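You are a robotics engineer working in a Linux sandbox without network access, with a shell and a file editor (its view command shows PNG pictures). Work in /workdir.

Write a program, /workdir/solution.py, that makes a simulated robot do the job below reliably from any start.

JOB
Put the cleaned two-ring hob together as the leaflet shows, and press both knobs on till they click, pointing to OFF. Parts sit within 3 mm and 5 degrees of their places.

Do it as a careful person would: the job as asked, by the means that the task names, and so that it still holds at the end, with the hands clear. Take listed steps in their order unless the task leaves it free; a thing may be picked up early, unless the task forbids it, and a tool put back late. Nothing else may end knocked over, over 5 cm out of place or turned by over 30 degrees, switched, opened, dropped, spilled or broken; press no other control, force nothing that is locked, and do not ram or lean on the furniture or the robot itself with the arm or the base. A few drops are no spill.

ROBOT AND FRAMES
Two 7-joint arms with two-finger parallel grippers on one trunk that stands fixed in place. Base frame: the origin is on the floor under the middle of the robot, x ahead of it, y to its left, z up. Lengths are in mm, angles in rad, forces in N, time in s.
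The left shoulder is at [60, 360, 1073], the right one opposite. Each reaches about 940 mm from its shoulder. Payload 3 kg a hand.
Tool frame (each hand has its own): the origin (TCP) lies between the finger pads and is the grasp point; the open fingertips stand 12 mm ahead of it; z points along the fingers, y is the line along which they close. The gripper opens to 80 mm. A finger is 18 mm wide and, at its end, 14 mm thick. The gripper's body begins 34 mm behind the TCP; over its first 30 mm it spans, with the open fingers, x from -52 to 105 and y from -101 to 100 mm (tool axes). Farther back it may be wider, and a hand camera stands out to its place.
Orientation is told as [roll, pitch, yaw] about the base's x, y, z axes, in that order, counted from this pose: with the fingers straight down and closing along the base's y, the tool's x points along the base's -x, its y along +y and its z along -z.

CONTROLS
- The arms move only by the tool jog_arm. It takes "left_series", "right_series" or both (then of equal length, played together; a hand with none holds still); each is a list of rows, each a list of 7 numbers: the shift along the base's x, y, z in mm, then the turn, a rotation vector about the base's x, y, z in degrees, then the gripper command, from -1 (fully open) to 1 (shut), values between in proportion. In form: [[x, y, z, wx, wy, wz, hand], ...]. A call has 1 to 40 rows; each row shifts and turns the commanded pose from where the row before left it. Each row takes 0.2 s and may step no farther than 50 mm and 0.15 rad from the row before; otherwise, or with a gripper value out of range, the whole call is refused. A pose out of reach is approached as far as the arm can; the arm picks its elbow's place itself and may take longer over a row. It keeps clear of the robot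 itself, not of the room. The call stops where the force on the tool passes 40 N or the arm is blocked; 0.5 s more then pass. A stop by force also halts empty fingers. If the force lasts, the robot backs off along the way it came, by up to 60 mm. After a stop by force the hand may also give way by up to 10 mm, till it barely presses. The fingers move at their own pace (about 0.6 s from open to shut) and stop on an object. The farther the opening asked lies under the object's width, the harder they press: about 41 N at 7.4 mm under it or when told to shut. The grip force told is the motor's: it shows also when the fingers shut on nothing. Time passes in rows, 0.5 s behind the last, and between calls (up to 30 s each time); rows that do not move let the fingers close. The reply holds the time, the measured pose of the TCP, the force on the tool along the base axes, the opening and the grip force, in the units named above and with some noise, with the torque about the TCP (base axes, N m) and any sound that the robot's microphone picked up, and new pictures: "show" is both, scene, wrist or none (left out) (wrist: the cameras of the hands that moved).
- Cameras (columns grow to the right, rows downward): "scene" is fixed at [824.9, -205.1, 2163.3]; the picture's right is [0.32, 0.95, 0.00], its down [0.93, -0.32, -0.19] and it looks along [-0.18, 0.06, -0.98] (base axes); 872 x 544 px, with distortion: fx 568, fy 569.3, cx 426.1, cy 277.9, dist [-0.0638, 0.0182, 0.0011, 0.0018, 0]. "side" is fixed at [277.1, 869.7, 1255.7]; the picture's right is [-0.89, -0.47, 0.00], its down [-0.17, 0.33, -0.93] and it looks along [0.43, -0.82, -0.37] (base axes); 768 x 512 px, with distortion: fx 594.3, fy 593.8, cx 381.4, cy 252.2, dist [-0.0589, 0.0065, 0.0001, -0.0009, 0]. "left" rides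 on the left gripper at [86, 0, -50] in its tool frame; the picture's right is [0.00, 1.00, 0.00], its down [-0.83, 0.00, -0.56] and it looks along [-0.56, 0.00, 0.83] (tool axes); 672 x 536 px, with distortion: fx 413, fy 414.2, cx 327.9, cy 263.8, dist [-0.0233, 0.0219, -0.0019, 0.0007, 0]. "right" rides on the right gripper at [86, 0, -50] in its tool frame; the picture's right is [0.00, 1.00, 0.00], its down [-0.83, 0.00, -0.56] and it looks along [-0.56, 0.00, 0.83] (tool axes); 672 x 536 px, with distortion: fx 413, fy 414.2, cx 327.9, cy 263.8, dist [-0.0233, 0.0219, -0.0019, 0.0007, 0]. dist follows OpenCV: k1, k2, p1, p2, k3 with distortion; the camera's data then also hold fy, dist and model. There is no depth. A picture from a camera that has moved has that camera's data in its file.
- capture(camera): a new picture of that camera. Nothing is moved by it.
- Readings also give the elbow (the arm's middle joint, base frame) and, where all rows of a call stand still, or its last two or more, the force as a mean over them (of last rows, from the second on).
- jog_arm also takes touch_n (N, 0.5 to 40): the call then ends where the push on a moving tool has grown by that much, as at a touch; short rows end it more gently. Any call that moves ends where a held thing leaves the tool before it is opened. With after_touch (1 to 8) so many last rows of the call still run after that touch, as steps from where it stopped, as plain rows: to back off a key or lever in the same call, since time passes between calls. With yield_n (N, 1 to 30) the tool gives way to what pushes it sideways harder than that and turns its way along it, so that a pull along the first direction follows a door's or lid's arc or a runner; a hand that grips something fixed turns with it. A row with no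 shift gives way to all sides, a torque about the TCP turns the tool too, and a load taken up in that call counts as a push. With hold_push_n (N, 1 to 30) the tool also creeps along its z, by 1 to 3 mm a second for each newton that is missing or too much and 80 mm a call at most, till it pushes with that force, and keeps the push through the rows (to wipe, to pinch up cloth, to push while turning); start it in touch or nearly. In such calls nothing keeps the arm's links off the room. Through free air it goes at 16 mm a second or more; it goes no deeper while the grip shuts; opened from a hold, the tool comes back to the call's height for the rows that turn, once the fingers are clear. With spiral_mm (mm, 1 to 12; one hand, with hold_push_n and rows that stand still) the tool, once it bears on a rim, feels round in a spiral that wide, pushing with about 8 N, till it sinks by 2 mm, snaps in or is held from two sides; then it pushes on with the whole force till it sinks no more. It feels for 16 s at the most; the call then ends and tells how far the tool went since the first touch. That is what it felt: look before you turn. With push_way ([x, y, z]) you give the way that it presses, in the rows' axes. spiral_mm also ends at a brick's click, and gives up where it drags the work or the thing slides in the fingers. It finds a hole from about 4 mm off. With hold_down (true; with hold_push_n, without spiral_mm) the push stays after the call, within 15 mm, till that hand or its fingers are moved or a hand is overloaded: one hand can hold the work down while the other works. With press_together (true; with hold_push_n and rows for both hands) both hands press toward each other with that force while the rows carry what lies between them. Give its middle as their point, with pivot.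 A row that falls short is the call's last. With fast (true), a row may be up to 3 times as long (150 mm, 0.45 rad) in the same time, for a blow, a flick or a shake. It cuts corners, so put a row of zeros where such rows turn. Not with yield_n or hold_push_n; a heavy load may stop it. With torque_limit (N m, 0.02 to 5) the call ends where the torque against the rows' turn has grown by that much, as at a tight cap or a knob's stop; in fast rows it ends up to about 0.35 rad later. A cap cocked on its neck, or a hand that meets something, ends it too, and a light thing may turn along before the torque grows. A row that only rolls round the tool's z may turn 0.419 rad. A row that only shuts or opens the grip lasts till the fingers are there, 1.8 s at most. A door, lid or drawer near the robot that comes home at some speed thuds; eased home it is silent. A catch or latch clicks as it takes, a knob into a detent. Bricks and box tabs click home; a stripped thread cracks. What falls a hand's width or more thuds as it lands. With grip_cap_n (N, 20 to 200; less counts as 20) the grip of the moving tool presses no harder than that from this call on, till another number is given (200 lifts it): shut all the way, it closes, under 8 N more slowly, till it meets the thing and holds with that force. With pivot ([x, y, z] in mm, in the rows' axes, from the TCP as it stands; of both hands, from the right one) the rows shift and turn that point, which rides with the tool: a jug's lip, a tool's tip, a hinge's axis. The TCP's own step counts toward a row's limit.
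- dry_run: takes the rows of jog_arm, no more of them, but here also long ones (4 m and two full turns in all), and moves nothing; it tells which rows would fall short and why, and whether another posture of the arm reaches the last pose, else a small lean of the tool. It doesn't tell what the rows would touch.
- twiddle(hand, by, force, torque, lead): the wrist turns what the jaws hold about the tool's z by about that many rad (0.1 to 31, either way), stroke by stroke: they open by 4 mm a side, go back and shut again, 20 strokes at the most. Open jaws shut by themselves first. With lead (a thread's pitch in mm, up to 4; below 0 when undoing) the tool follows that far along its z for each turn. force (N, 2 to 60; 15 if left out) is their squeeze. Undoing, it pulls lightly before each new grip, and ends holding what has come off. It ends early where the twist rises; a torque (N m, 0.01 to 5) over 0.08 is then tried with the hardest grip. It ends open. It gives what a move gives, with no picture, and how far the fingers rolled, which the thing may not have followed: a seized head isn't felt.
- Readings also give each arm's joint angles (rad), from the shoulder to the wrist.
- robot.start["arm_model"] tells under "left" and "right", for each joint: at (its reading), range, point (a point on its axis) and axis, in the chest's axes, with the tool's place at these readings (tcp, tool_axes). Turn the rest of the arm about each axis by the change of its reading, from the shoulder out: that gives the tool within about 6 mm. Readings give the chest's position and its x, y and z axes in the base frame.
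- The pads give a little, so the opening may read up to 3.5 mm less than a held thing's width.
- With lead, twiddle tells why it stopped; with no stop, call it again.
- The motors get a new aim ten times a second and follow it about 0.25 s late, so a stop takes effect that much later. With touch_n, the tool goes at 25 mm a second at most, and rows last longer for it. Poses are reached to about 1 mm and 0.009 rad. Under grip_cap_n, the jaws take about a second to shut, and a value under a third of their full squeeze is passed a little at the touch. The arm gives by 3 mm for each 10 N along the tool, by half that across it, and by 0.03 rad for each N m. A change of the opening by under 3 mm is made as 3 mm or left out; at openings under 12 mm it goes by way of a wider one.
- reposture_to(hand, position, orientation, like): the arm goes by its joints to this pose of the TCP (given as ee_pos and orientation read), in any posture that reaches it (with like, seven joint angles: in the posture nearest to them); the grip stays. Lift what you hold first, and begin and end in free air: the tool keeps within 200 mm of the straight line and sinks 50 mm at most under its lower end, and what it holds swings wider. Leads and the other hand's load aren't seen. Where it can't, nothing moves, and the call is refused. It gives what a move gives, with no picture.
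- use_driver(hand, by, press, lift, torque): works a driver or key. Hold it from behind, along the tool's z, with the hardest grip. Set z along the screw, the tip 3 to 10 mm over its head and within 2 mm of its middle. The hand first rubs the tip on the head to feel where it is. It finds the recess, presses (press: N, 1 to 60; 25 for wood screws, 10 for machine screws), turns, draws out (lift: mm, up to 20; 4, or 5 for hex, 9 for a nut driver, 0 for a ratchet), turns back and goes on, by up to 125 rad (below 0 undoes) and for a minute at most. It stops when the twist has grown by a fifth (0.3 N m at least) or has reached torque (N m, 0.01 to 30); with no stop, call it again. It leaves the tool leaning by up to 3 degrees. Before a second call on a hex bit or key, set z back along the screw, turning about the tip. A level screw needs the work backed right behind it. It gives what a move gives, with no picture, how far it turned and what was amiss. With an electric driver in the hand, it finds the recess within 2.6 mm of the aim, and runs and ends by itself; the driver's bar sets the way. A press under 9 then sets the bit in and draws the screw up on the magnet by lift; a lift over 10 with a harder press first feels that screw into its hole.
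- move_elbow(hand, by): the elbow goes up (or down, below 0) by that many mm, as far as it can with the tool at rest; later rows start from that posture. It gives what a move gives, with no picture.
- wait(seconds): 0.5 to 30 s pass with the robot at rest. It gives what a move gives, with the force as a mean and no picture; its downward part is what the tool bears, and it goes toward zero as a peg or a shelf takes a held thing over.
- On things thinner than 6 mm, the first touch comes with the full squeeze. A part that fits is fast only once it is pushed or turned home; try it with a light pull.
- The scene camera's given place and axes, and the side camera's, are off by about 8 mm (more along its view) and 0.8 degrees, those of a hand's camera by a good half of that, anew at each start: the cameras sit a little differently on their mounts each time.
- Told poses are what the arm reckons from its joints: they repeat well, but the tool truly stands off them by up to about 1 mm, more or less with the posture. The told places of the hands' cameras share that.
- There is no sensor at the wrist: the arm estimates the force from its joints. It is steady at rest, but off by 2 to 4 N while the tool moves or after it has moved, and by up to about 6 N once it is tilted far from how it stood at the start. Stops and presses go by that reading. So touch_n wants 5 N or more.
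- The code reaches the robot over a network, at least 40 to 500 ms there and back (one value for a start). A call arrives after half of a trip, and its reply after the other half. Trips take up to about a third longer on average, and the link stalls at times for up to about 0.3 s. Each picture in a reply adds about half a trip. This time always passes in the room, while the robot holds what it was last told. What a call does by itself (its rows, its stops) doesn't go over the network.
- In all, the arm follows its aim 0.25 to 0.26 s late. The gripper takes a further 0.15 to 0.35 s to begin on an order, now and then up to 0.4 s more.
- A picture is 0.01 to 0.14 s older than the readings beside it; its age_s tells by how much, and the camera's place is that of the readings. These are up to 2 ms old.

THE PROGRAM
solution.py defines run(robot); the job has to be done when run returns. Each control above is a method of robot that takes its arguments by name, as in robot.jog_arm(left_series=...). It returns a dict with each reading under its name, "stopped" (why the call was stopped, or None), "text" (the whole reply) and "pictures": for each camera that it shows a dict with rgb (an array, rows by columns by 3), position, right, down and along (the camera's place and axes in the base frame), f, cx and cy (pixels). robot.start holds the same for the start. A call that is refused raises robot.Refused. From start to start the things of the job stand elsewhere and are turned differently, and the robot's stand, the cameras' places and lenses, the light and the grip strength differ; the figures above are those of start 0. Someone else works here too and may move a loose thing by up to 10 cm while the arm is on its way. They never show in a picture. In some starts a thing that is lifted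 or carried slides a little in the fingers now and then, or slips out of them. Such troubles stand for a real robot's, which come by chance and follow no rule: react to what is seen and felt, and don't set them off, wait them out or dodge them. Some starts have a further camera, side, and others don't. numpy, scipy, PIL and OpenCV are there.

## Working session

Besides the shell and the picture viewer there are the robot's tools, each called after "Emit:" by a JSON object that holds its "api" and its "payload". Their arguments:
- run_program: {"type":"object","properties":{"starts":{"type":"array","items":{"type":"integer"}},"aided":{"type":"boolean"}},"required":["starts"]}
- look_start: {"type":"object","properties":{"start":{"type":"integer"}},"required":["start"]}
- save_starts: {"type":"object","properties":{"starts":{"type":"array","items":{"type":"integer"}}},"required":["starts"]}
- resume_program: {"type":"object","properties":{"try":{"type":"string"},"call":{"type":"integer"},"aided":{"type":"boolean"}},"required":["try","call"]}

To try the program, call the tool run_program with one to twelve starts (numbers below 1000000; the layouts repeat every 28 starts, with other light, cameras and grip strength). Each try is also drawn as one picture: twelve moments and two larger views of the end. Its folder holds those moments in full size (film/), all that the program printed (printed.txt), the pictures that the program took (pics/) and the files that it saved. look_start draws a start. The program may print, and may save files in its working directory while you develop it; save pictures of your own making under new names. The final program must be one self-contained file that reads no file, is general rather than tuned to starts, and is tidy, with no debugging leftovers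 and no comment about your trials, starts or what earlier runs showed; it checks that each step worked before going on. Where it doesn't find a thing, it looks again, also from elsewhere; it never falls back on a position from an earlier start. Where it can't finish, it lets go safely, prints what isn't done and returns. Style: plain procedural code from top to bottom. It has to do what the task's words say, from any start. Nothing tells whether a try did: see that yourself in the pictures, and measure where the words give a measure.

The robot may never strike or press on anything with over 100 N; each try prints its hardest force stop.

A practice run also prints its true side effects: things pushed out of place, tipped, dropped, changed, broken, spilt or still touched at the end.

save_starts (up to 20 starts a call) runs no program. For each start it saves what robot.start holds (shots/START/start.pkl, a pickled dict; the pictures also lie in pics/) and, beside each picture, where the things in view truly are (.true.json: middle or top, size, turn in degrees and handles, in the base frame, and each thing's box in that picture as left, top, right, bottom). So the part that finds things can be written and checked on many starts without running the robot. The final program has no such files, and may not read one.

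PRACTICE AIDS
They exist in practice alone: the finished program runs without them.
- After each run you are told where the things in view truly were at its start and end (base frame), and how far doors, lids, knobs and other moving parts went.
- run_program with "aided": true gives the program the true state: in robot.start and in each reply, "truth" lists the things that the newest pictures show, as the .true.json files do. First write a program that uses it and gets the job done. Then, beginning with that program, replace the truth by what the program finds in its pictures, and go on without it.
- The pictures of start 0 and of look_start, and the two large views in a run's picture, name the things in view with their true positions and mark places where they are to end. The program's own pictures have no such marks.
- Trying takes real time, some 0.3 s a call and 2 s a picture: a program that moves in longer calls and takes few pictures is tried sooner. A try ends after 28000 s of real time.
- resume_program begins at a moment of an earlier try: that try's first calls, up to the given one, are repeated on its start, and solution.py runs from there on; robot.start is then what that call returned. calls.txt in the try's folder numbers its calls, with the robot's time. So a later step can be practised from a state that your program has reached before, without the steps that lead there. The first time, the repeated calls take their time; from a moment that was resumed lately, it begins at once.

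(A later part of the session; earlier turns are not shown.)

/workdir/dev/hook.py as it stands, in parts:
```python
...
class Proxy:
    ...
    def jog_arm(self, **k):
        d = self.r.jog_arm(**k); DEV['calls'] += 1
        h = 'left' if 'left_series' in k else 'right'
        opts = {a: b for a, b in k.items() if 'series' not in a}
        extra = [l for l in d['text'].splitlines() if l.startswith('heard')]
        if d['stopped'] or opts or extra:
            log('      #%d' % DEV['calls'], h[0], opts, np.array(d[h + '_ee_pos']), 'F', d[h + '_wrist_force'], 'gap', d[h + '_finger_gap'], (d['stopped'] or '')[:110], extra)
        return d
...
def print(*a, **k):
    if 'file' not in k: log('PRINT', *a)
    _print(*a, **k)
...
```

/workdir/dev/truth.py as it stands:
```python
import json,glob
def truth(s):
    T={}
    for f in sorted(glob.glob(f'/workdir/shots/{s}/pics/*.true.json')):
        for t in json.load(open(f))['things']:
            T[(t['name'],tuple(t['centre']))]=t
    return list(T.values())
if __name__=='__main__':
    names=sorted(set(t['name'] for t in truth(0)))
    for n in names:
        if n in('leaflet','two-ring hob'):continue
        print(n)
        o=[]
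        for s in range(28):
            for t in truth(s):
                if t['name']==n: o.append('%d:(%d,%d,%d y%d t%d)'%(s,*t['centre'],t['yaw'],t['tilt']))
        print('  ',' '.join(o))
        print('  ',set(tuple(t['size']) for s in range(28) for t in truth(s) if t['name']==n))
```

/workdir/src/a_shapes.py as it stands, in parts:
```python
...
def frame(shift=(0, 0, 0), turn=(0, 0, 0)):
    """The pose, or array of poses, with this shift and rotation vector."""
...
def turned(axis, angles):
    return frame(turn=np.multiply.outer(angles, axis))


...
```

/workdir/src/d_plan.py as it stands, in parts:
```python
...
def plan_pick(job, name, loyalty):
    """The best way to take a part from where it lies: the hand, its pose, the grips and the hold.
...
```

Emit:
{"api": "resume_program", "payload": {"try": "runs/024_start1016", "call": 308}}

```text
start 1016: the program ran to its end; ended at 635 s after 0 calls; force stops 0; side effects: twin knob0 is still touched; picture: runs/026_start1016/film.png
truly, at the start (base frame, mm): large drip pan middle [852.0, 302.0, 832.0], turned -91.0 degrees; large burner head middle [574.0, -613.0, 836.0], turned 95.0 degrees; large flame ring middle [694.0, 454.0, 832.0], turned -91.0 degrees; large burner cap middle [843.0, 501.0, 830.0], turned 76.0 degrees; large pan support middle [655.0, 299.0, 861.0], turned -91.0 degrees; small drip pan middle [814.0, -446.0, 832.0], turned 90.0 degrees; small burner head middle [600.0, 447.0, 836.0], turned -51.0 degrees; small flame ring middle [894.0, -599.0, 832.0], turned 170.0 degrees; small burner cap middle [598.0, -698.0, 830.0], turned 2.0 degrees; small pan support middle [644.0, -450.0, 856.0], turned -90.0 degrees; wok ring middle [851.0, -725.0, 834.0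], turned 85.0 degrees; two-ring hob knob middle [929.0, 521.0, 837.0], turned 17.0 degrees; two-ring hob knob middle [711.0, -746.0, 834.0], turned 47.0 degrees; two-ring hob middle [701.0, -90.0, 875.0], turned -90.0 degrees; leaflet middle [898.0, -80.0, 1090.0], turned -90.0 degrees; drying mat middle [752.0, 368.0, 821.0], turned -91.0 degrees
truly, at the end (base frame, mm): large drip pan middle [730.0, 49.0, 907.0], turned -152.0 degrees; large burner head middle [725.0, 50.0, 917.0], turned -91.0 degrees; large flame ring middle [730.0, 50.0, 931.0], turned -62.0 degrees; large burner cap middle [729.0, 50.0, 942.0], turned 76.0 degrees; large pan support middle [729.0, 50.0, 936.0], turned -90.0 degrees; small drip pan middle [729.0, -215.0, 907.0], turned 90.0 degrees; small burner head middle [725.0, -215.0, 917.0], turned -90.0 degrees; small flame ring middle [730.0, -216.0, 931.0], turned 170.0 degrees; small burner cap middle [730.0, -215.0, 942.0], turned 2.0 degrees; small pan support middle [729.0, -216.0, 931.0], turned -90.0 degrees; wok ring middle [730.0, 50.0, 976.0], turned 100.0 degrees; two-ring hob knob middle [606.0, 10.0, 939.0], turned 21.0 degrees; two-ring hob knob middle [711.0, -746.0, 834.0], turned 47.0 degrees; two-ring hob middle [701.0, -90.0, 875.0], turned -90.0 degrees; top left dish cupboard drawer middle [671.0, -15.0, 647.0], slid to 0.0 (shut 0.0, open 308.0); leaflet middle [898.0, -80.0, 1090.0], turned -90.0 degrees
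truly, parts that move: top left dish cupboard drawer slides from 0 (shut) to 308 (open) mm: 0 at the start, 0 to 0 on the way, 0 at the end; top right dish cupboard drawer slides from 0 (shut) to 308 (open) mm: 0 at the start, 0 to 0 on the way, 0 at the end; left dish cupboard door turns from 0 (shut) to 108 (open) degrees: 0 at the start, 0 to 0 on the way, 0 at the end
time: 635.1
left_ee_pos: [602.9, 9.5, 942.5]
left_orientation: [-0.003, -0.597, -0.031]
left_wrist_force: [-1.1, -0.9, 1.3]
left_ft_torque: [-0.06, 0.07, -0.07]
left_finger_gap: 35.1
left_grasp_force: 32.7
left_joint angles: [0.993, 0.681, -0.368, 1.473, 2.861, -0.576, -2.215]
left_elbow: [226.1, 159.0, 1270.1]
right_ee_pos: [499.3, -420.1, 1090.8]
right_orientation: [-0.004, 0.0, -0.002]
right_wrist_force: [-0.3, 0.7, 1.3]
right_ft_torque: [0.11, -0.03, -0.06]
right_finger_gap: 80.0
right_grasp_force: 0.2
right_joint angles: [-0.223, -0.332, 0.082, 2.372, 0.026, 1.098, -0.155]
right_elbow: [37.0, -347.8, 1399.0]
left joints allow a turn about the tool's z of: [0.0, 0.0]
chest position: [-0.2, -0.1, 1073.1]
chest axes: [[1.0, -0.0001, 0.0], [0.0001, 1.0, 0.0], [0.0, 0.0, 1.0]]
{'left': {'at': [0.18361, 0.06423, 0.08657, 1.74184, -0.00576, 1.3357, 0.27105], 'range': [[-2.86234, 2.86234], [-1.72788, 1.72788], [-2.86234, 2.86234], [0.10472, 3.03687], [-2.86234, 2.86234], [-0.57596, 3.12414], [-3.64774, 2.07694]], 'point': [[60.0, 360.0, 0.0], [60.0, 360.0, 0.0], [79.9, 356.3, 315.3], [159.3, 334.3, 310.1], [537.7, 229.6, 300.9], [537.7, 229.6, 300.9], [622.5, 206.0, 193.9]], 'axis': [[0.0, 0.0, -1.0], [0.1825, 0.9832, 0.0], [-0.0631, 0.0117, -0.9979], [0.2667, 0.9638, -0.0055], [-0.937, 0.2606, 0.2328], [0.268, 0.9634, 0.0], [-0.0001, 0.0, 1.0]], 'slides': [False, False, False, False, False, False, False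], 'tcp': [622.5, 206.0, 93.9], 'tool_axes': [[-1.0, 0.0001, -0.0001], [0.0001, 1.0, 0.0], [0.0001, 0.0, -1.0]]}, 'right': {'at': [0.09163, 0.02548, 0.06912, 1.92894, -0.00192, 1.18735, 0.16162], 'range': [[-2.86234, 2.86234], [-1.72788, 1.72788], [-2.86234, 2.86234], [0.10472, 3.03687], [-2.86234, 2.86234], [-0.57596, 3.12414], [-3.64774, 2.07694]], 'point': [[60.0, -360.0, 0.0], [60.0, -360.0, 0.0], [68.0, -359.3, 315.9], [149.5, -346.1, 313.8], [531.4, -284.0, 246.5], [531.4, -284.0, 246.5], [618.2, -269.8, 139.5]], 'axis': [[0.0, 0.0, 1.0], [-0.0915, 0.9958, 0.0], [0.0255, 0.0023, 0.9997], [-0.1601, 0.9871, 0.0018], [0.9152, 0.1491, -0.3744], [-0.1608, 0.987, 0.0], [-0.0003, -0.0001, -1.0]], 'slides': [False, False, False, False, False, False, False], 'tcp': [618.2, -269.9, 39.5], 'tool_axes': [[-1.0, 0.0, 0.0003], [0.0, 1.0, -0.0001], [-0.0003, -0.0001, -1.0]]}}
```

```bash
cd /workdir; cat dev/t_plan.py; cat dev/h.py | head -40; ls runs/025_start1016/job*; grep -h "reposture_to" runs/02[23]*/log.txt | wc -l;  grep -h "SHORT" runs/02[0-3]*/log.txt | grep -v "allow a turn" | cut -c1-420 | head
```

```text
exec(open('/workdir/dev/h.py').read()); sys.path.insert(0,'/workdir/dev')
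from truth import truth
def mkjob(s):
    T=truth(s); hy=[t for t in T if t['name']=='two-ring hob'][0]['centre'][1]+10; hob=frame([729,hy,898.])
    poses={}
    for t in T:
        n=t['name']
        if 'knob' in n: n='left knob' if t['centre'][1]>0 else 'right knob'
        if n in SHAPES: poses[n]=true_pose(t)
    return SimpleNamespace(hobs={h:hob for h in SIDE},poses=poses,seated=[],held=None,picked_at=None,failed_picks=[],aims={h:frame([480,430*SIDE[h],1130]) for h in SIDE})
if __name__=='__main__':
  for s in map(int,sys.argv[1:]):
    job=mkjob(s); t0=time.time(); out=[]
    for n in STEPS:
        if n not in job.poses: out.append(f'({n} unseen)'); continue
        for it in range(3):
            pl=plan_pick(job,n,.5)
            if pl is None: out.append(f'NOPICK {n} {job.poses[n][:2,3]}'); break
            job.held=(pl[0],n,pl[2],pl[3]); job.picked_at=pl[1]; g,seat=plan_put(job,True); job.held=None
            P=g@pl[3]; roll=norm(turn_of(inv(job.poses[n]@pl[3])@pl[1]))
            if not seat or tilt_of(pl[1])>9 or 'pan' in n or tilt_of(P)>9: out.append(f"{n[0]}{n.split()[-1]}:{pl[0][0]} y{yaw_of(pl[1]):.0f} t{tilt_of(pl[1]):.0f} r{roll:.0f}>y{yaw_of(P):.0f}"+('' if seat else f' @{g[0,3]:.0f},{g[1,3]-job.hobs["left"][1,3]:.0f},{g[2,3]:.0f}')) if 'support' not in n else 0
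            job.poses[n]=g
            if seat: break
        else: out.append(f'NEVER {n}')
    print(s,'%.0fs'%(time.time()-t0),' | '.join(out),flush=True)
import sys,pickle,glob,time,os
src=''.join(open(f).read() for f in sorted(glob.glob('/workdir/src/[a-y]_*.py')))
exec(compile(src,'src','exec'))
DOWN0=np.diag([-1.,1,-1,1])
def ld(f):
    p=pickle.load(open(f,'rb'))
    if p['rgb'].ndim<3: p['rgb']=cv2.imdecode(p['rgb'],1)
    if 'reading' in p:
        h=p['hand']; r=p['reading']; T=np.eye(4); T[:3,:3]=Rotation.from_euler('xyz',r[h+'_orientation']).as_matrix(); T[:3,3]=r[h+'_ee_pos']; p['tool']=T; p['gap']=r[h+'_finger_gap']
    elif 'tool' not in p:
        T=np.eye(4); T[:3,:3]=p['tcp'][1]@DOWN0[:3,:3]; T[:3,3]=p['tcp'][0]; p['tool']=T
    C=np.eye(4); u,s,vt=np.linalg.svd(np.array([p['right'],p['down'],p['along']]).T); C[:3,:3]=u@vt; C[:3,3]=p['position']; p['told']=C
    return p
M0=DOWN0@frame([86.2,0,-51.1],[-26.82,-26.82,87.1])
def draw(p,view,items,crop=None,size=450,text=''):
    lens=np.array([[p["f"],0,p["cx"]],[0,p["fy"],p["cy"]],[0,0,1]])
    im=cv2.undistort(p['rgb'],lens,np.array(p['dist']))[:,:,::-1]; im=(255*(im/255.)**.7).astype(np.uint8)
    im[view['clear']==0]=im[view['clear']==0]*.6+[60,0,0]
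    uv=[project(view,place_points(view['eye']@pose,in_sight(sh,view['eye']@pose)[0][:,:3])) for sh,pose in items]
    uv=np.vstack(uv+[np.zeros((0,2))]); uv=uv[(uv[:,0]>0)&(uv[:,0]<672)&(uv[:,1]>0)&(uv[:,1]<536)]
    if crop and len(uv): lo=uv.min(0);hi=uv.max(0);c=(lo+hi)/2;h=(hi-lo).max()/2+12; H=size
    else: c=np.array([336,268.]);h=336; H=int(size*536/672)
    s=size/2/h; M=np.array([[s,0,size/2-c[0]*s],[0,s,H/2-c[1]*s]])
    im=cv2.warpAffine(im,M,(size,H),flags=cv2.INTER_CUBIC)
    for u in uv@M[:,:2].T+M[:,2]: cv2.circle(im,(int(u[0]*8),int(u[1]*8)),8 if crop else 4,(0,0,255),-1,cv2.LINE_AA,3)
    cv2.putText(im,text,(3,12),0,.45,(0,255,255),1); return im
def sheet(ims,cols,f='/tmp/a.png'):
    ims=list(ims); H=max(i.shape[0] for i in ims); ims=[np.pad(i,((0,H-i.shape[0]),(0,0),(0,0))) for i in ims]
    while len(ims)%cols: ims.append(ims[0]*0)
    cv2.imwrite(f,np.vstack([np.hstack(ims[i:i+cols]) for i in range(0,len(ims),cols)]))
np.set_printoptions(precision=2,suppress=True,linewidth=200)
if os.path.exists('/workdir/dev/gv.pkl'): MOUNT={k:M0@frame(4*v[:3],.3*v[3:6]) for k,v in pickle.load(open('/workdir/dev/gv.pkl','rb')).items()}
def true_pose(t):
    n=t['name']; c=np.array(t['centre'],float); yaw=t['yaw']+90; T=frame([c[0],c[1],t['foot_top_z'][0]],Z*yaw)
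    return T@frame([5,0,0]) if 'head' in n else T
def key(t): return 'left knob' if 'knob' in t['name'] else t['name']
def lv(run,n):
    p=pickle.load(open(glob.glob(f'/workdir/runs/{run}*/v{n:03d}.pkl')[0] if '*' in run or not os.path.isdir('/workdir/runs/'+run) else f'/workdir/runs/{run}/v{n:03d}.pkl','rb'))
    p['rgb']=cv2.imdecode(p['rgb'],1)
    return p,hide_fingers(make_view(p,p['tool'],p['mount'],p['gap']))
runs/025_start1016/job0042.pkl
runs/025_start1016/job0059.pkl
runs/025_start1016/job0076.pkl
runs/025_start1016/job0108.pkl
runs/025_start1016/job0140.pkl
runs/025_start1016/job0157.pkl
runs/025_start1016/job0190.pkl
runs/025_start1016/job0207.pkl
runs/025_start1016/job0224.pkl
runs/025_start1016/job0241.pkl
runs/025_start1016/job0258.pkl
runs/025_start1016/job0275.pkl
runs/025_start1016/job0335.pkl
20
```

```bash
cd /workdir; export OMP_NUM_THREADS=1; cat > dev/t_wall.py <<'EOF'
exec(open('/workdir/dev/h.py').read())
rng=np.random.default_rng(1)
names=sys.argv[1].split(',')
for n in names:
  for hy in (-80,-180):
    hob=frame([729,hy,898.]); R=SHAPES[n]['radius']
    row=[]
    for dy in (620,560,480,400,330,-330,-400,-480,-560,-640):
        ok=0;N=5
        for k in range(N):
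            pose=frame([949-R+rng.uniform(-1,1.5),hy+dy,822.5+rng.uniform(-1,1)],rng.normal(size=3)*[1.5,1.5,0])@turned(Z,rng.uniform(0,360))
            job=SimpleNamespace(hobs={h:hob for h in SIDE},poses={n:pose},seated=[],held=None,picked_at=None,failed_picks=[],failed=[],aims={h:frame([480,430*SIDE[h],1130]) for h in SIDE})
            ok+=plan_pick(job,n,.5) is not None
        row.append('%d:%d'%(hy+dy,ok))
    print(n,hy,' '.join(row),flush=True)
EOF
(timeout 500 python3 dev/t_wall.py "left knob,small burner cap,small flame ring" > /tmp/w1.txt &  timeout 500 python3 dev/t_wall.py "large burner cap,large flame ring,small burner head,large burner head" > /tmp/w2.txt; wait); cat /tmp/w1.txt /tmp/w2.txt; grep -h "reposture_to" runs/02[23]*/log.txt | head -3;  grep -c "reposture_to" runs/02[23]*/log.txt | grep -v ":0"
```

```text
left knob -80 540:5 480:5 400:4 320:4 250:4 -410:0 -480:5 -560:5 -640:0 -720:0
left knob -180 440:5 380:5 300:4 220:4 150:4 -510:0 -580:2 -660:0 -740:0 -820:0
small burner cap -80 540:5 480:5 400:5 320:5 250:5 -410:0 -480:5 -560:5 -640:0 -720:0
small burner cap -180 440:5 380:5 300:5 220:5 150:5 -510:0 -580:4 -660:0 -740:0 -820:0
small flame ring -80 540:5 480:5 400:5 320:5 250:5 -410:0 -480:5 -560:5 -640:0 -720:0
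small flame ring -180 440:5 380:5 300:5 220:5 150:5 -510:0 -580:5 -660:0 -740:0 -820:0
large burner cap -80 540:5 480:5 400:5 320:5 250:5 -410:0 -480:5 -560:5 -640:3 -720:0
large burner cap -180 440:5 380:5 300:5 220:5 150:5 -510:0 -580:5 -660:3 -740:0 -820:0
large flame ring -80 540:5 480:5 400:5 320:5 250:5 -410:0 -480:5 -560:5 -640:3 -720:0
large flame ring -180 440:5 380:5 300:5 220:5 150:5 -510:0 -580:5 -660:3 -740:0 -820:0
small burner head -80 540:5 480:5 400:5 320:5 250:4 -410:0 -480:5 -560:5 -640:2 -720:0
small burner head -180 440:5 380:5 300:5 220:5 150:5 -510:0 -580:5 -660:0 -740:0 -820:0
large burner head -80 540:5 480:5 400:5 320:5 250:5 -410:0 -480:5 -560:5 -640:5 -720:0
large burner head -180 440:5 380:5 300:5 220:5 150:4 -510:0 -580:5 -660:1 -740:0 -820:0
      #285 reposture_to {'hand': 'right', 'position': [560.0, -420, 1130], 'orientation': [0, 0, 0], 'like': [0, 0.3, 0, 2, 0, 1.2, 0]} None
      #200 reposture_to {'hand': 'left', 'position': [560.0, 420, 1130], 'orientation': [0, 0, 0], 'like': [0, 0.3, 0, 2, 0, 1.2, 0]} None
      #311 reposture_to {'hand': 'right', 'position': [560.0, -420, 1130], 'orientation': [0, 0, 0], 'like': [0, 0.3, 0, 2, 0, 1.2, 0]} None
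runs/022_start68/log.txt:1
runs/022_start69/log.txt:2
runs/022_start70/log.txt:2
runs/022_start73/log.txt:1
runs/022_start74/log.txt:1
runs/022_start76/log.txt:3
runs/022_start78/log.txt:1
runs/023_start68/log.txt:1
runs/023_start78/log.txt:2
runs/023_start81/log.txt:2
runs/023_start82/log.txt:1
runs/023_start83/log.txt:1
runs/023_start84/log.txt:1
runs/023_start87/log.txt:1
```

```bash
cd /workdir; cat dev/truth.py; ls shots | tr '\n' ' '; python3 - <<'EOF'
import sys; sys.path.insert(0,'/workdir/dev')
from truth import truth
for s in (5,6,8,9):
    print(s,[(t['name'],[round(c) for c in t['centre']]) for t in truth(s) if 'knob' in t['name'] or 'wok' in t['name']])
EOF
```

```text
import json,glob
def truth(s):
    T={}
    for f in sorted(glob.glob(f'/workdir/shots/{s}/pics/*.true.json')):
        for t in json.load(open(f))['things']:
            T[(t['name'],tuple(t['centre']))]=t
    return list(T.values())
if __name__=='__main__':
    names=sorted(set(t['name'] for t in truth(0)))
    for n in names:
        if n in('leaflet','two-ring hob'):continue
        print(n)
        o=[]
        for s in range(28):
            for t in truth(s):
                if t['name']==n: o.append('%d:(%d,%d,%d y%d t%d)'%(s,*t['centre'],t['yaw'],t['tilt']))
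        print('  ',' '.join(o))
        print('  ',set(tuple(t['size']) for s in range(28) for t in truth(s) if t['name']==n))
0 1 10 11 12 13 14 15 16 17 18 19 2 20 21 22 23 24 25 26 27 3 4 5 6 7 8 9 5 [('wok ring', [866, -721, 834]), ('two-ring hob knob', [913, 523, 837]), ('two-ring hob knob', [705, -605, 837])]
6 [('wok ring', [859, -643, 835]), ('two-ring hob knob', [918, 504, 837]), ('two-ring hob knob', [656, -694, 837])]
8 [('wok ring', [851, -725, 834]), ('two-ring hob knob', [929, 521, 837]), ('two-ring hob knob', [711, -746, 834])]
9 [('wok ring', [881, -690, 835]), ('two-ring hob knob', [921, 478, 837]), ('two-ring hob knob', [654, -827, 834])]
```

```bash
cd /workdir; cat > solution.py <<'EOF'
def show(r,tag):
    print(tag,r['left_ee_pos'],r['left_orientation'],r['left_joint angles'],r['stopped'],[l for l in r['text'].splitlines() if 'reach' in l][:1])
def run(robot):
    g=0.9999
    show(robot.jog_arm(left_series=[[0,0,20,0,0,0,1]]*9),'up')
    show(robot.jog_arm(left_series=[[0,0,0,0,6.8,0,1]]*5),'level')
    try: show(robot.reposture_to(hand='left',position=[560,420,1130],orientation=[0,0,0],like=[0,.3,0,2,0,1.2,0]),'repo')
    except robot.Refused as e: print(e)
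EOF
```

```text
(no output)
```

Emit:
{"api": "resume_program", "payload": {"try": "runs/024_start1016", "call": 308}}

```text
start 1016: the program ran to its end; ended at 637 s after 3 calls; force stops 0; side effects: twin knob0 is still touched; picture: runs/027_start1016/film.png
truly, at the start (base frame, mm): large drip pan middle [852.0, 302.0, 832.0], turned -91.0 degrees; large burner head middle [574.0, -613.0, 836.0], turned 95.0 degrees; large flame ring middle [694.0, 454.0, 832.0], turned -91.0 degrees; large burner cap middle [843.0, 501.0, 830.0], turned 76.0 degrees; large pan support middle [655.0, 299.0, 861.0], turned -91.0 degrees; small drip pan middle [814.0, -446.0, 832.0], turned 90.0 degrees; small burner head middle [600.0, 447.0, 836.0], turned -51.0 degrees; small flame ring middle [894.0, -599.0, 832.0], turned 170.0 degrees; small burner cap middle [598.0, -698.0, 830.0], turned 2.0 degrees; small pan support middle [644.0, -450.0, 856.0], turned -90.0 degrees; wok ring middle [851.0, -725.0, 834.0], turned 85.0 degrees; two-ring hob knob middle [929.0, 521.0, 837.0], turned 17.0 degrees; two-ring hob knob middle [711.0, -746.0, 834.0], turned 47.0 degrees; two-ring hob middle [701.0, -90.0, 875.0], turned -90.0 degrees; leaflet middle [898.0, -80.0, 1090.0], turned -90.0 degrees; drying mat middle [752.0, 368.0, 821.0], turned -91.0 degrees
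truly, at the end (base frame, mm): large drip pan middle [730.0, 49.0, 907.0], turned -152.0 degrees; large burner cap middle [729.0, 50.0, 942.0], turned 76.0 degrees; large pan support middle [729.0, 50.0, 936.0], turned -90.0 degrees; small drip pan middle [729.0, -215.0, 907.0], turned 90.0 degrees; small burner head middle [725.0, -215.0, 917.0], turned -90.0 degrees; small flame ring middle [730.0, -216.0, 931.0], turned 170.0 degrees; small burner cap middle [730.0, -215.0, 942.0], turned 2.0 degrees; small pan support middle [729.0, -216.0, 931.0], turned -90.0 degrees; wok ring middle [730.0, 50.0, 976.0], turned 100.0 degrees; two-ring hob knob middle [604.0, 11.0, 937.0], turned 20.0 degrees; two-ring hob knob middle [711.0, -746.0, 834.0], turned 47.0 degrees; two-ring hob middle [701.0, -90.0, 875.0], turned -90.0 degrees; top left dish cupboard drawer middle [671.0, -15.0, 647.0], slid to 0.0 (shut 0.0, open 308.0); leaflet middle [898.0, -80.0, 1090.0], turned -90.0 degrees; drying mat middle [750.0, -535.0, 821.0], turned -90.0 degrees; drying mat middle [752.0, 368.0, 821.0], turned -91.0 degrees
truly, parts that move: top left dish cupboard drawer slides from 0 (shut) to 308 (open) mm: 0 at the start, 0 to 0 on the way, 0 at the end
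up [603.1, 9.8, 942.4] [-0.003, -0.597, -0.03] [0.993, 0.681, -0.367, 1.473, 2.859, -0.576, -2.213] None ['left hand out of reach, approached as far as the arm can: row 1 (row 1: joint 5, 6 at its end (1 is at the shoulder); short by 21.0 mm and 0.017 rad)']
level [601.2, 10.4, 941.2] [-0.005, -0.588, -0.038] [0.979, 0.674, -0.351, 1.48, 2.861, -0.574, -2.229] None ['left hand out of reach, approached as far as the arm can: row 1 (row 1: joint 5, 6 at its end (1 is at the shoulder); short by 1.0 mm and 0.105 rad)']
it found no way there; nothing moved
```

```bash
cd /workdir; cat > solution.py <<'EOF'
def show(r,tag):
    print(tag,r['left_ee_pos'],r['left_orientation'],r['left_joint angles'],r['stopped'],[l[60:] for l in r['text'].splitlines() if 'reach' in l][:1])
def run(robot):
    show(robot.jog_arm(left_series=[[0,26,0,0,0,0,1]]*5),'back')
    show(robot.jog_arm(left_series=[[15,22,0,0,0,0,1]]*5),'back')
    show(robot.jog_arm(left_series=[[20,18,0,0,0,0,1]]*5),'back')
    show(robot.jog_arm(left_series=[[20,18,0,0,0,0,1]]*5),'back')
    show(robot.jog_arm(left_series=[[-19,0,8,0,1.7,0,1]]*20),'park')
    try: show(robot.reposture_to(hand='left',position=[560,420,1130],orientation=[0,0,0],like=[0,.3,0,2,0,1.2,0]),'repo')
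    except robot.Refused as e: print(e)
EOF
```

```text
(no output)
```

Emit:
{"api": "resume_program", "payload": {"try": "runs/024_start1016", "call": 308}}

```text
start 1016: the program ran to its end; ended at 642 s after 6 calls; force stops 0; side effects: twin knob0 is still touched; picture: runs/028_start1016/film.png
truly, at the start (base frame, mm): large drip pan middle [852.0, 302.0, 832.0], turned -91.0 degrees; large burner head middle [574.0, -613.0, 836.0], turned 95.0 degrees; large flame ring middle [694.0, 454.0, 832.0], turned -91.0 degrees; large burner cap middle [843.0, 501.0, 830.0], turned 76.0 degrees; large pan support middle [655.0, 299.0, 861.0], turned -91.0 degrees; small drip pan middle [814.0, -446.0, 832.0], turned 90.0 degrees; small burner head middle [600.0, 447.0, 836.0], turned -51.0 degrees; small flame ring middle [894.0, -599.0, 832.0], turned 170.0 degrees; small burner cap middle [598.0, -698.0, 830.0], turned 2.0 degrees; small pan support middle [644.0, -450.0, 856.0], turned -90.0 degrees; wok ring middle [851.0, -725.0, 834.0], turned 85.0 degrees; two-ring hob knob middle [929.0, 521.0, 837.0], turned 17.0 degrees; two-ring hob knob middle [711.0, -746.0, 834.0], turned 47.0 degrees; two-ring hob middle [701.0, -90.0, 875.0], turned -90.0 degrees; leaflet middle [898.0, -80.0, 1090.0], turned -90.0 degrees; drying mat middle [752.0, 368.0, 821.0], turned -91.0 degrees
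truly, at the end (base frame, mm): large drip pan middle [730.0, 49.0, 907.0], turned -152.0 degrees; large burner cap middle [729.0, 50.0, 942.0], turned 76.0 degrees; large pan support middle [729.0, 50.0, 936.0], turned -90.0 degrees; small drip pan middle [729.0, -215.0, 907.0], turned 90.0 degrees; small burner head middle [725.0, -215.0, 917.0], turned -90.0 degrees; small flame ring middle [730.0, -216.0, 931.0], turned 170.0 degrees; small burner cap middle [730.0, -215.0, 942.0], turned 2.0 degrees; small pan support middle [729.0, -216.0, 931.0], turned -90.0 degrees; wok ring middle [730.0, 50.0, 976.0], turned 100.0 degrees; two-ring hob knob middle [729.0, 338.0, 956.0], turned 22.0 degrees; two-ring hob knob middle [711.0, -746.0, 834.0], turned 47.0 degrees; drying mat middle [752.0, 368.0, 821.0], turned -91.0 degrees; drying mat middle [750.0, -535.0, 821.0], turned -90.0 degrees; two-ring hob middle [701.0, -90.0, 875.0], turned -90.0 degrees
truly, parts that move: top left dish cupboard drawer slides from 0 (shut) to 308 (open) mm: 0 at the start, 0 to 0 on the way, 0 at the end
back [603.2, 138.2, 943.5] [0.007, -0.595, -0.033] [0.712, 0.422, -0.157, 1.869, 2.506, -0.412, -2.058] None []
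back [678.4, 247.7, 943.5] [0.007, -0.595, -0.035] [0.166, 0.499, 0.159, 1.709, 2.571, -0.415, -2.424] None []
back [770.6, 332.5, 942.5] [0.009, -0.602, -0.031] [-0.056, 0.787, 0.204, 1.206, 2.843, -0.571, -2.923] None ['w 5 (row 5: joint 5, 6 at its end (1 is at the shoulder); short by 10.0 mm and 0.017 rad)']
back [775.8, 339.1, 941.5] [0.009, -0.609, -0.033] [-0.072, 0.803, 0.215, 1.183, 2.838, -0.571, -2.934] None ['w 1 (row 1: joint 5, 6 at its end (1 is at the shoulder); short by 19.0 mm and 0.0 rad)']
park [726.3, 338.6, 960.4] [0.002, -0.55, -0.028] [-0.112, 0.639, 0.251, 1.412, 2.84, -0.571, -2.909] None ['w 3 (row 3: joint 5, 6 at its end (1 is at the shoulder); short by 9.0 mm and 0.035 rad)']
it found no way there; nothing moved
```

```bash
cd /workdir; cat > solution.py <<'EOF'
def show(r,tag):
    print(tag,r['left_ee_pos'],r['left_orientation'],r['left_joint angles'],r['stopped'],[l[60:] for l in r['text'].splitlines() if 'reach' in l][:1])
def run(robot):
    print(robot.dry_run(left_series=[[0,0,150,0,0,0,1]])['text'][:600])
    n=0
    for pos in ([560,420,1130],[603,10,1130],[603,100,1250],[700,100,1130],[500,100,1130],[603,10,1000]):
        for ori in ([0,0,0],[0,-0.6,0],[0,-1.2,0]):
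            for like in ([0,.3,0,2,0,1.2,0],None):
                n+=1
                try:
                    show(robot.reposture_to(hand='left',position=pos,orientation=ori,**({'like':like} if like else {})),f'repo {n} {pos} {ori} {like}')
                    show(robot.reposture_to(hand='left',position=[560,420,1130],orientation=[0,0,0],like=[0,.3,0,2,0,1.2,0]),'home')
                    return
                except robot.Refused as e: print(n,str(e)[:40],end='; ')
EOF
```

```text
(no output)
```

Emit:
{"api": "resume_program", "payload": {"try": "runs/024_start1016", "call": 308}}

```text
start 1016: the program ran to its end; ended at 647 s after 28 calls; force stops 0; side effects: twin knob0 is still touched; picture: runs/029_start1016/film.png
truly, at the start (base frame, mm): large drip pan middle [852.0, 302.0, 832.0], turned -91.0 degrees; large burner head middle [574.0, -613.0, 836.0], turned 95.0 degrees; large flame ring middle [694.0, 454.0, 832.0], turned -91.0 degrees; large burner cap middle [843.0, 501.0, 830.0], turned 76.0 degrees; large pan support middle [655.0, 299.0, 861.0], turned -91.0 degrees; small drip pan middle [814.0, -446.0, 832.0], turned 90.0 degrees; small burner head middle [600.0, 447.0, 836.0], turned -51.0 degrees; small flame ring middle [894.0, -599.0, 832.0], turned 170.0 degrees; small burner cap middle [598.0, -698.0, 830.0], turned 2.0 degrees; small pan support middle [644.0, -450.0, 856.0], turned -90.0 degrees; wok ring middle [851.0, -725.0, 834.0], turned 85.0 degrees; two-ring hob knob middle [929.0, 521.0, 837.0], turned 17.0 degrees; two-ring hob knob middle [711.0, -746.0, 834.0], turned 47.0 degrees; two-ring hob middle [701.0, -90.0, 875.0], turned -90.0 degrees; leaflet middle [898.0, -80.0, 1090.0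], turned -90.0 degrees; drying mat middle [752.0, 368.0, 821.0], turned -91.0 degrees
truly, at the end (base frame, mm): large drip pan middle [730.0, 49.0, 907.0], turned -152.0 degrees; large burner cap middle [729.0, 50.0, 942.0], turned 76.0 degrees; large pan support middle [729.0, 50.0, 936.0], turned -90.0 degrees; small drip pan middle [729.0, -215.0, 907.0], turned 90.0 degrees; small burner head middle [725.0, -215.0, 917.0], turned -90.0 degrees; small flame ring middle [730.0, -216.0, 931.0], turned 170.0 degrees; small burner cap middle [730.0, -215.0, 942.0], turned 2.0 degrees; small pan support middle [729.0, -216.0, 931.0], turned -90.0 degrees; wok ring middle [730.0, 50.0, 976.0], turned 100.0 degrees; two-ring hob knob middle [560.0, 420.0, 1125.0], turned 27.0 degrees; two-ring hob knob middle [711.0, -746.0, 834.0], turned 47.0 degrees; drying mat middle [752.0, 368.0, 821.0], turned -91.0 degrees; drying mat middle [750.0, -535.0, 821.0], turned -90.0 degrees
truly, parts that move: top left dish cupboard drawer slides from 0 (shut) to 308 (open) mm: 0 at the start, 0 to 0 on the way, 0 at the end
left hand would fall short: row 1 (row 1: joint 5, 6 at its end (1 is at the shoulder); short by 151.0 mm and 0.017 rad; another posture of the arm reaches the last pose)
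1 it found no way there; nothing moved; 2 it found no way there; nothing moved; 3 it found no way there; nothing moved; 4 it found no way there; nothing moved; 5 it found no way there; nothing moved; 6 it found no way there; nothing moved; 7 it found no way there; nothing moved; 8 it found no way there; nothing moved; 9 it found no way there; nothing moved; 10 it found no way there; nothing moved; 11 it found no way there; nothing moved; repo 12 [603, 10, 1130] [0, -1.2, 0] None [602.9, 10.3, 1129.6] [-0.007, -1.197, 0.004] [1.831, 0.744, -1.223, 1.785, 2.344, -0.34, -1.443] None []
12 it found no way there; nothing moved; 13 it found no way there; nothing moved; 14 it found no way there; nothing moved; 15 it found no way there; nothing moved; 16 it found no way there; nothing moved; 17 it found no way there; nothing moved; repo 18 [603, 100, 1250] [0, -1.2, 0] None [603.3, 100.2, 1250.6] [-0.009, -1.199, 0.007] [2.012, 0.262, -1.37, 1.864, 2.009, -0.524, -1.538] None []
18 it found no way there; nothing moved; 19 it found no way there; nothing moved; 20 it found no way there; nothing moved; 21 it found no way there; nothing moved; 22 it found no way there; nothing moved; 23 it found no way there; nothing moved; repo 24 [700, 100, 1130] [0, -1.2, 0] None [700.1, 100.4, 1130.2] [-0.009, -1.199, 0.003] [1.599, 0.775, -1.23, 1.792, 2.157, -0.101, -1.318] None []
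home [559.8, 420.1, 1130.1] [0.0, -0.002, -0.001] [-0.112, -0.173, -0.007, 2.114, 0.0, 1.199, -0.12] None []
```

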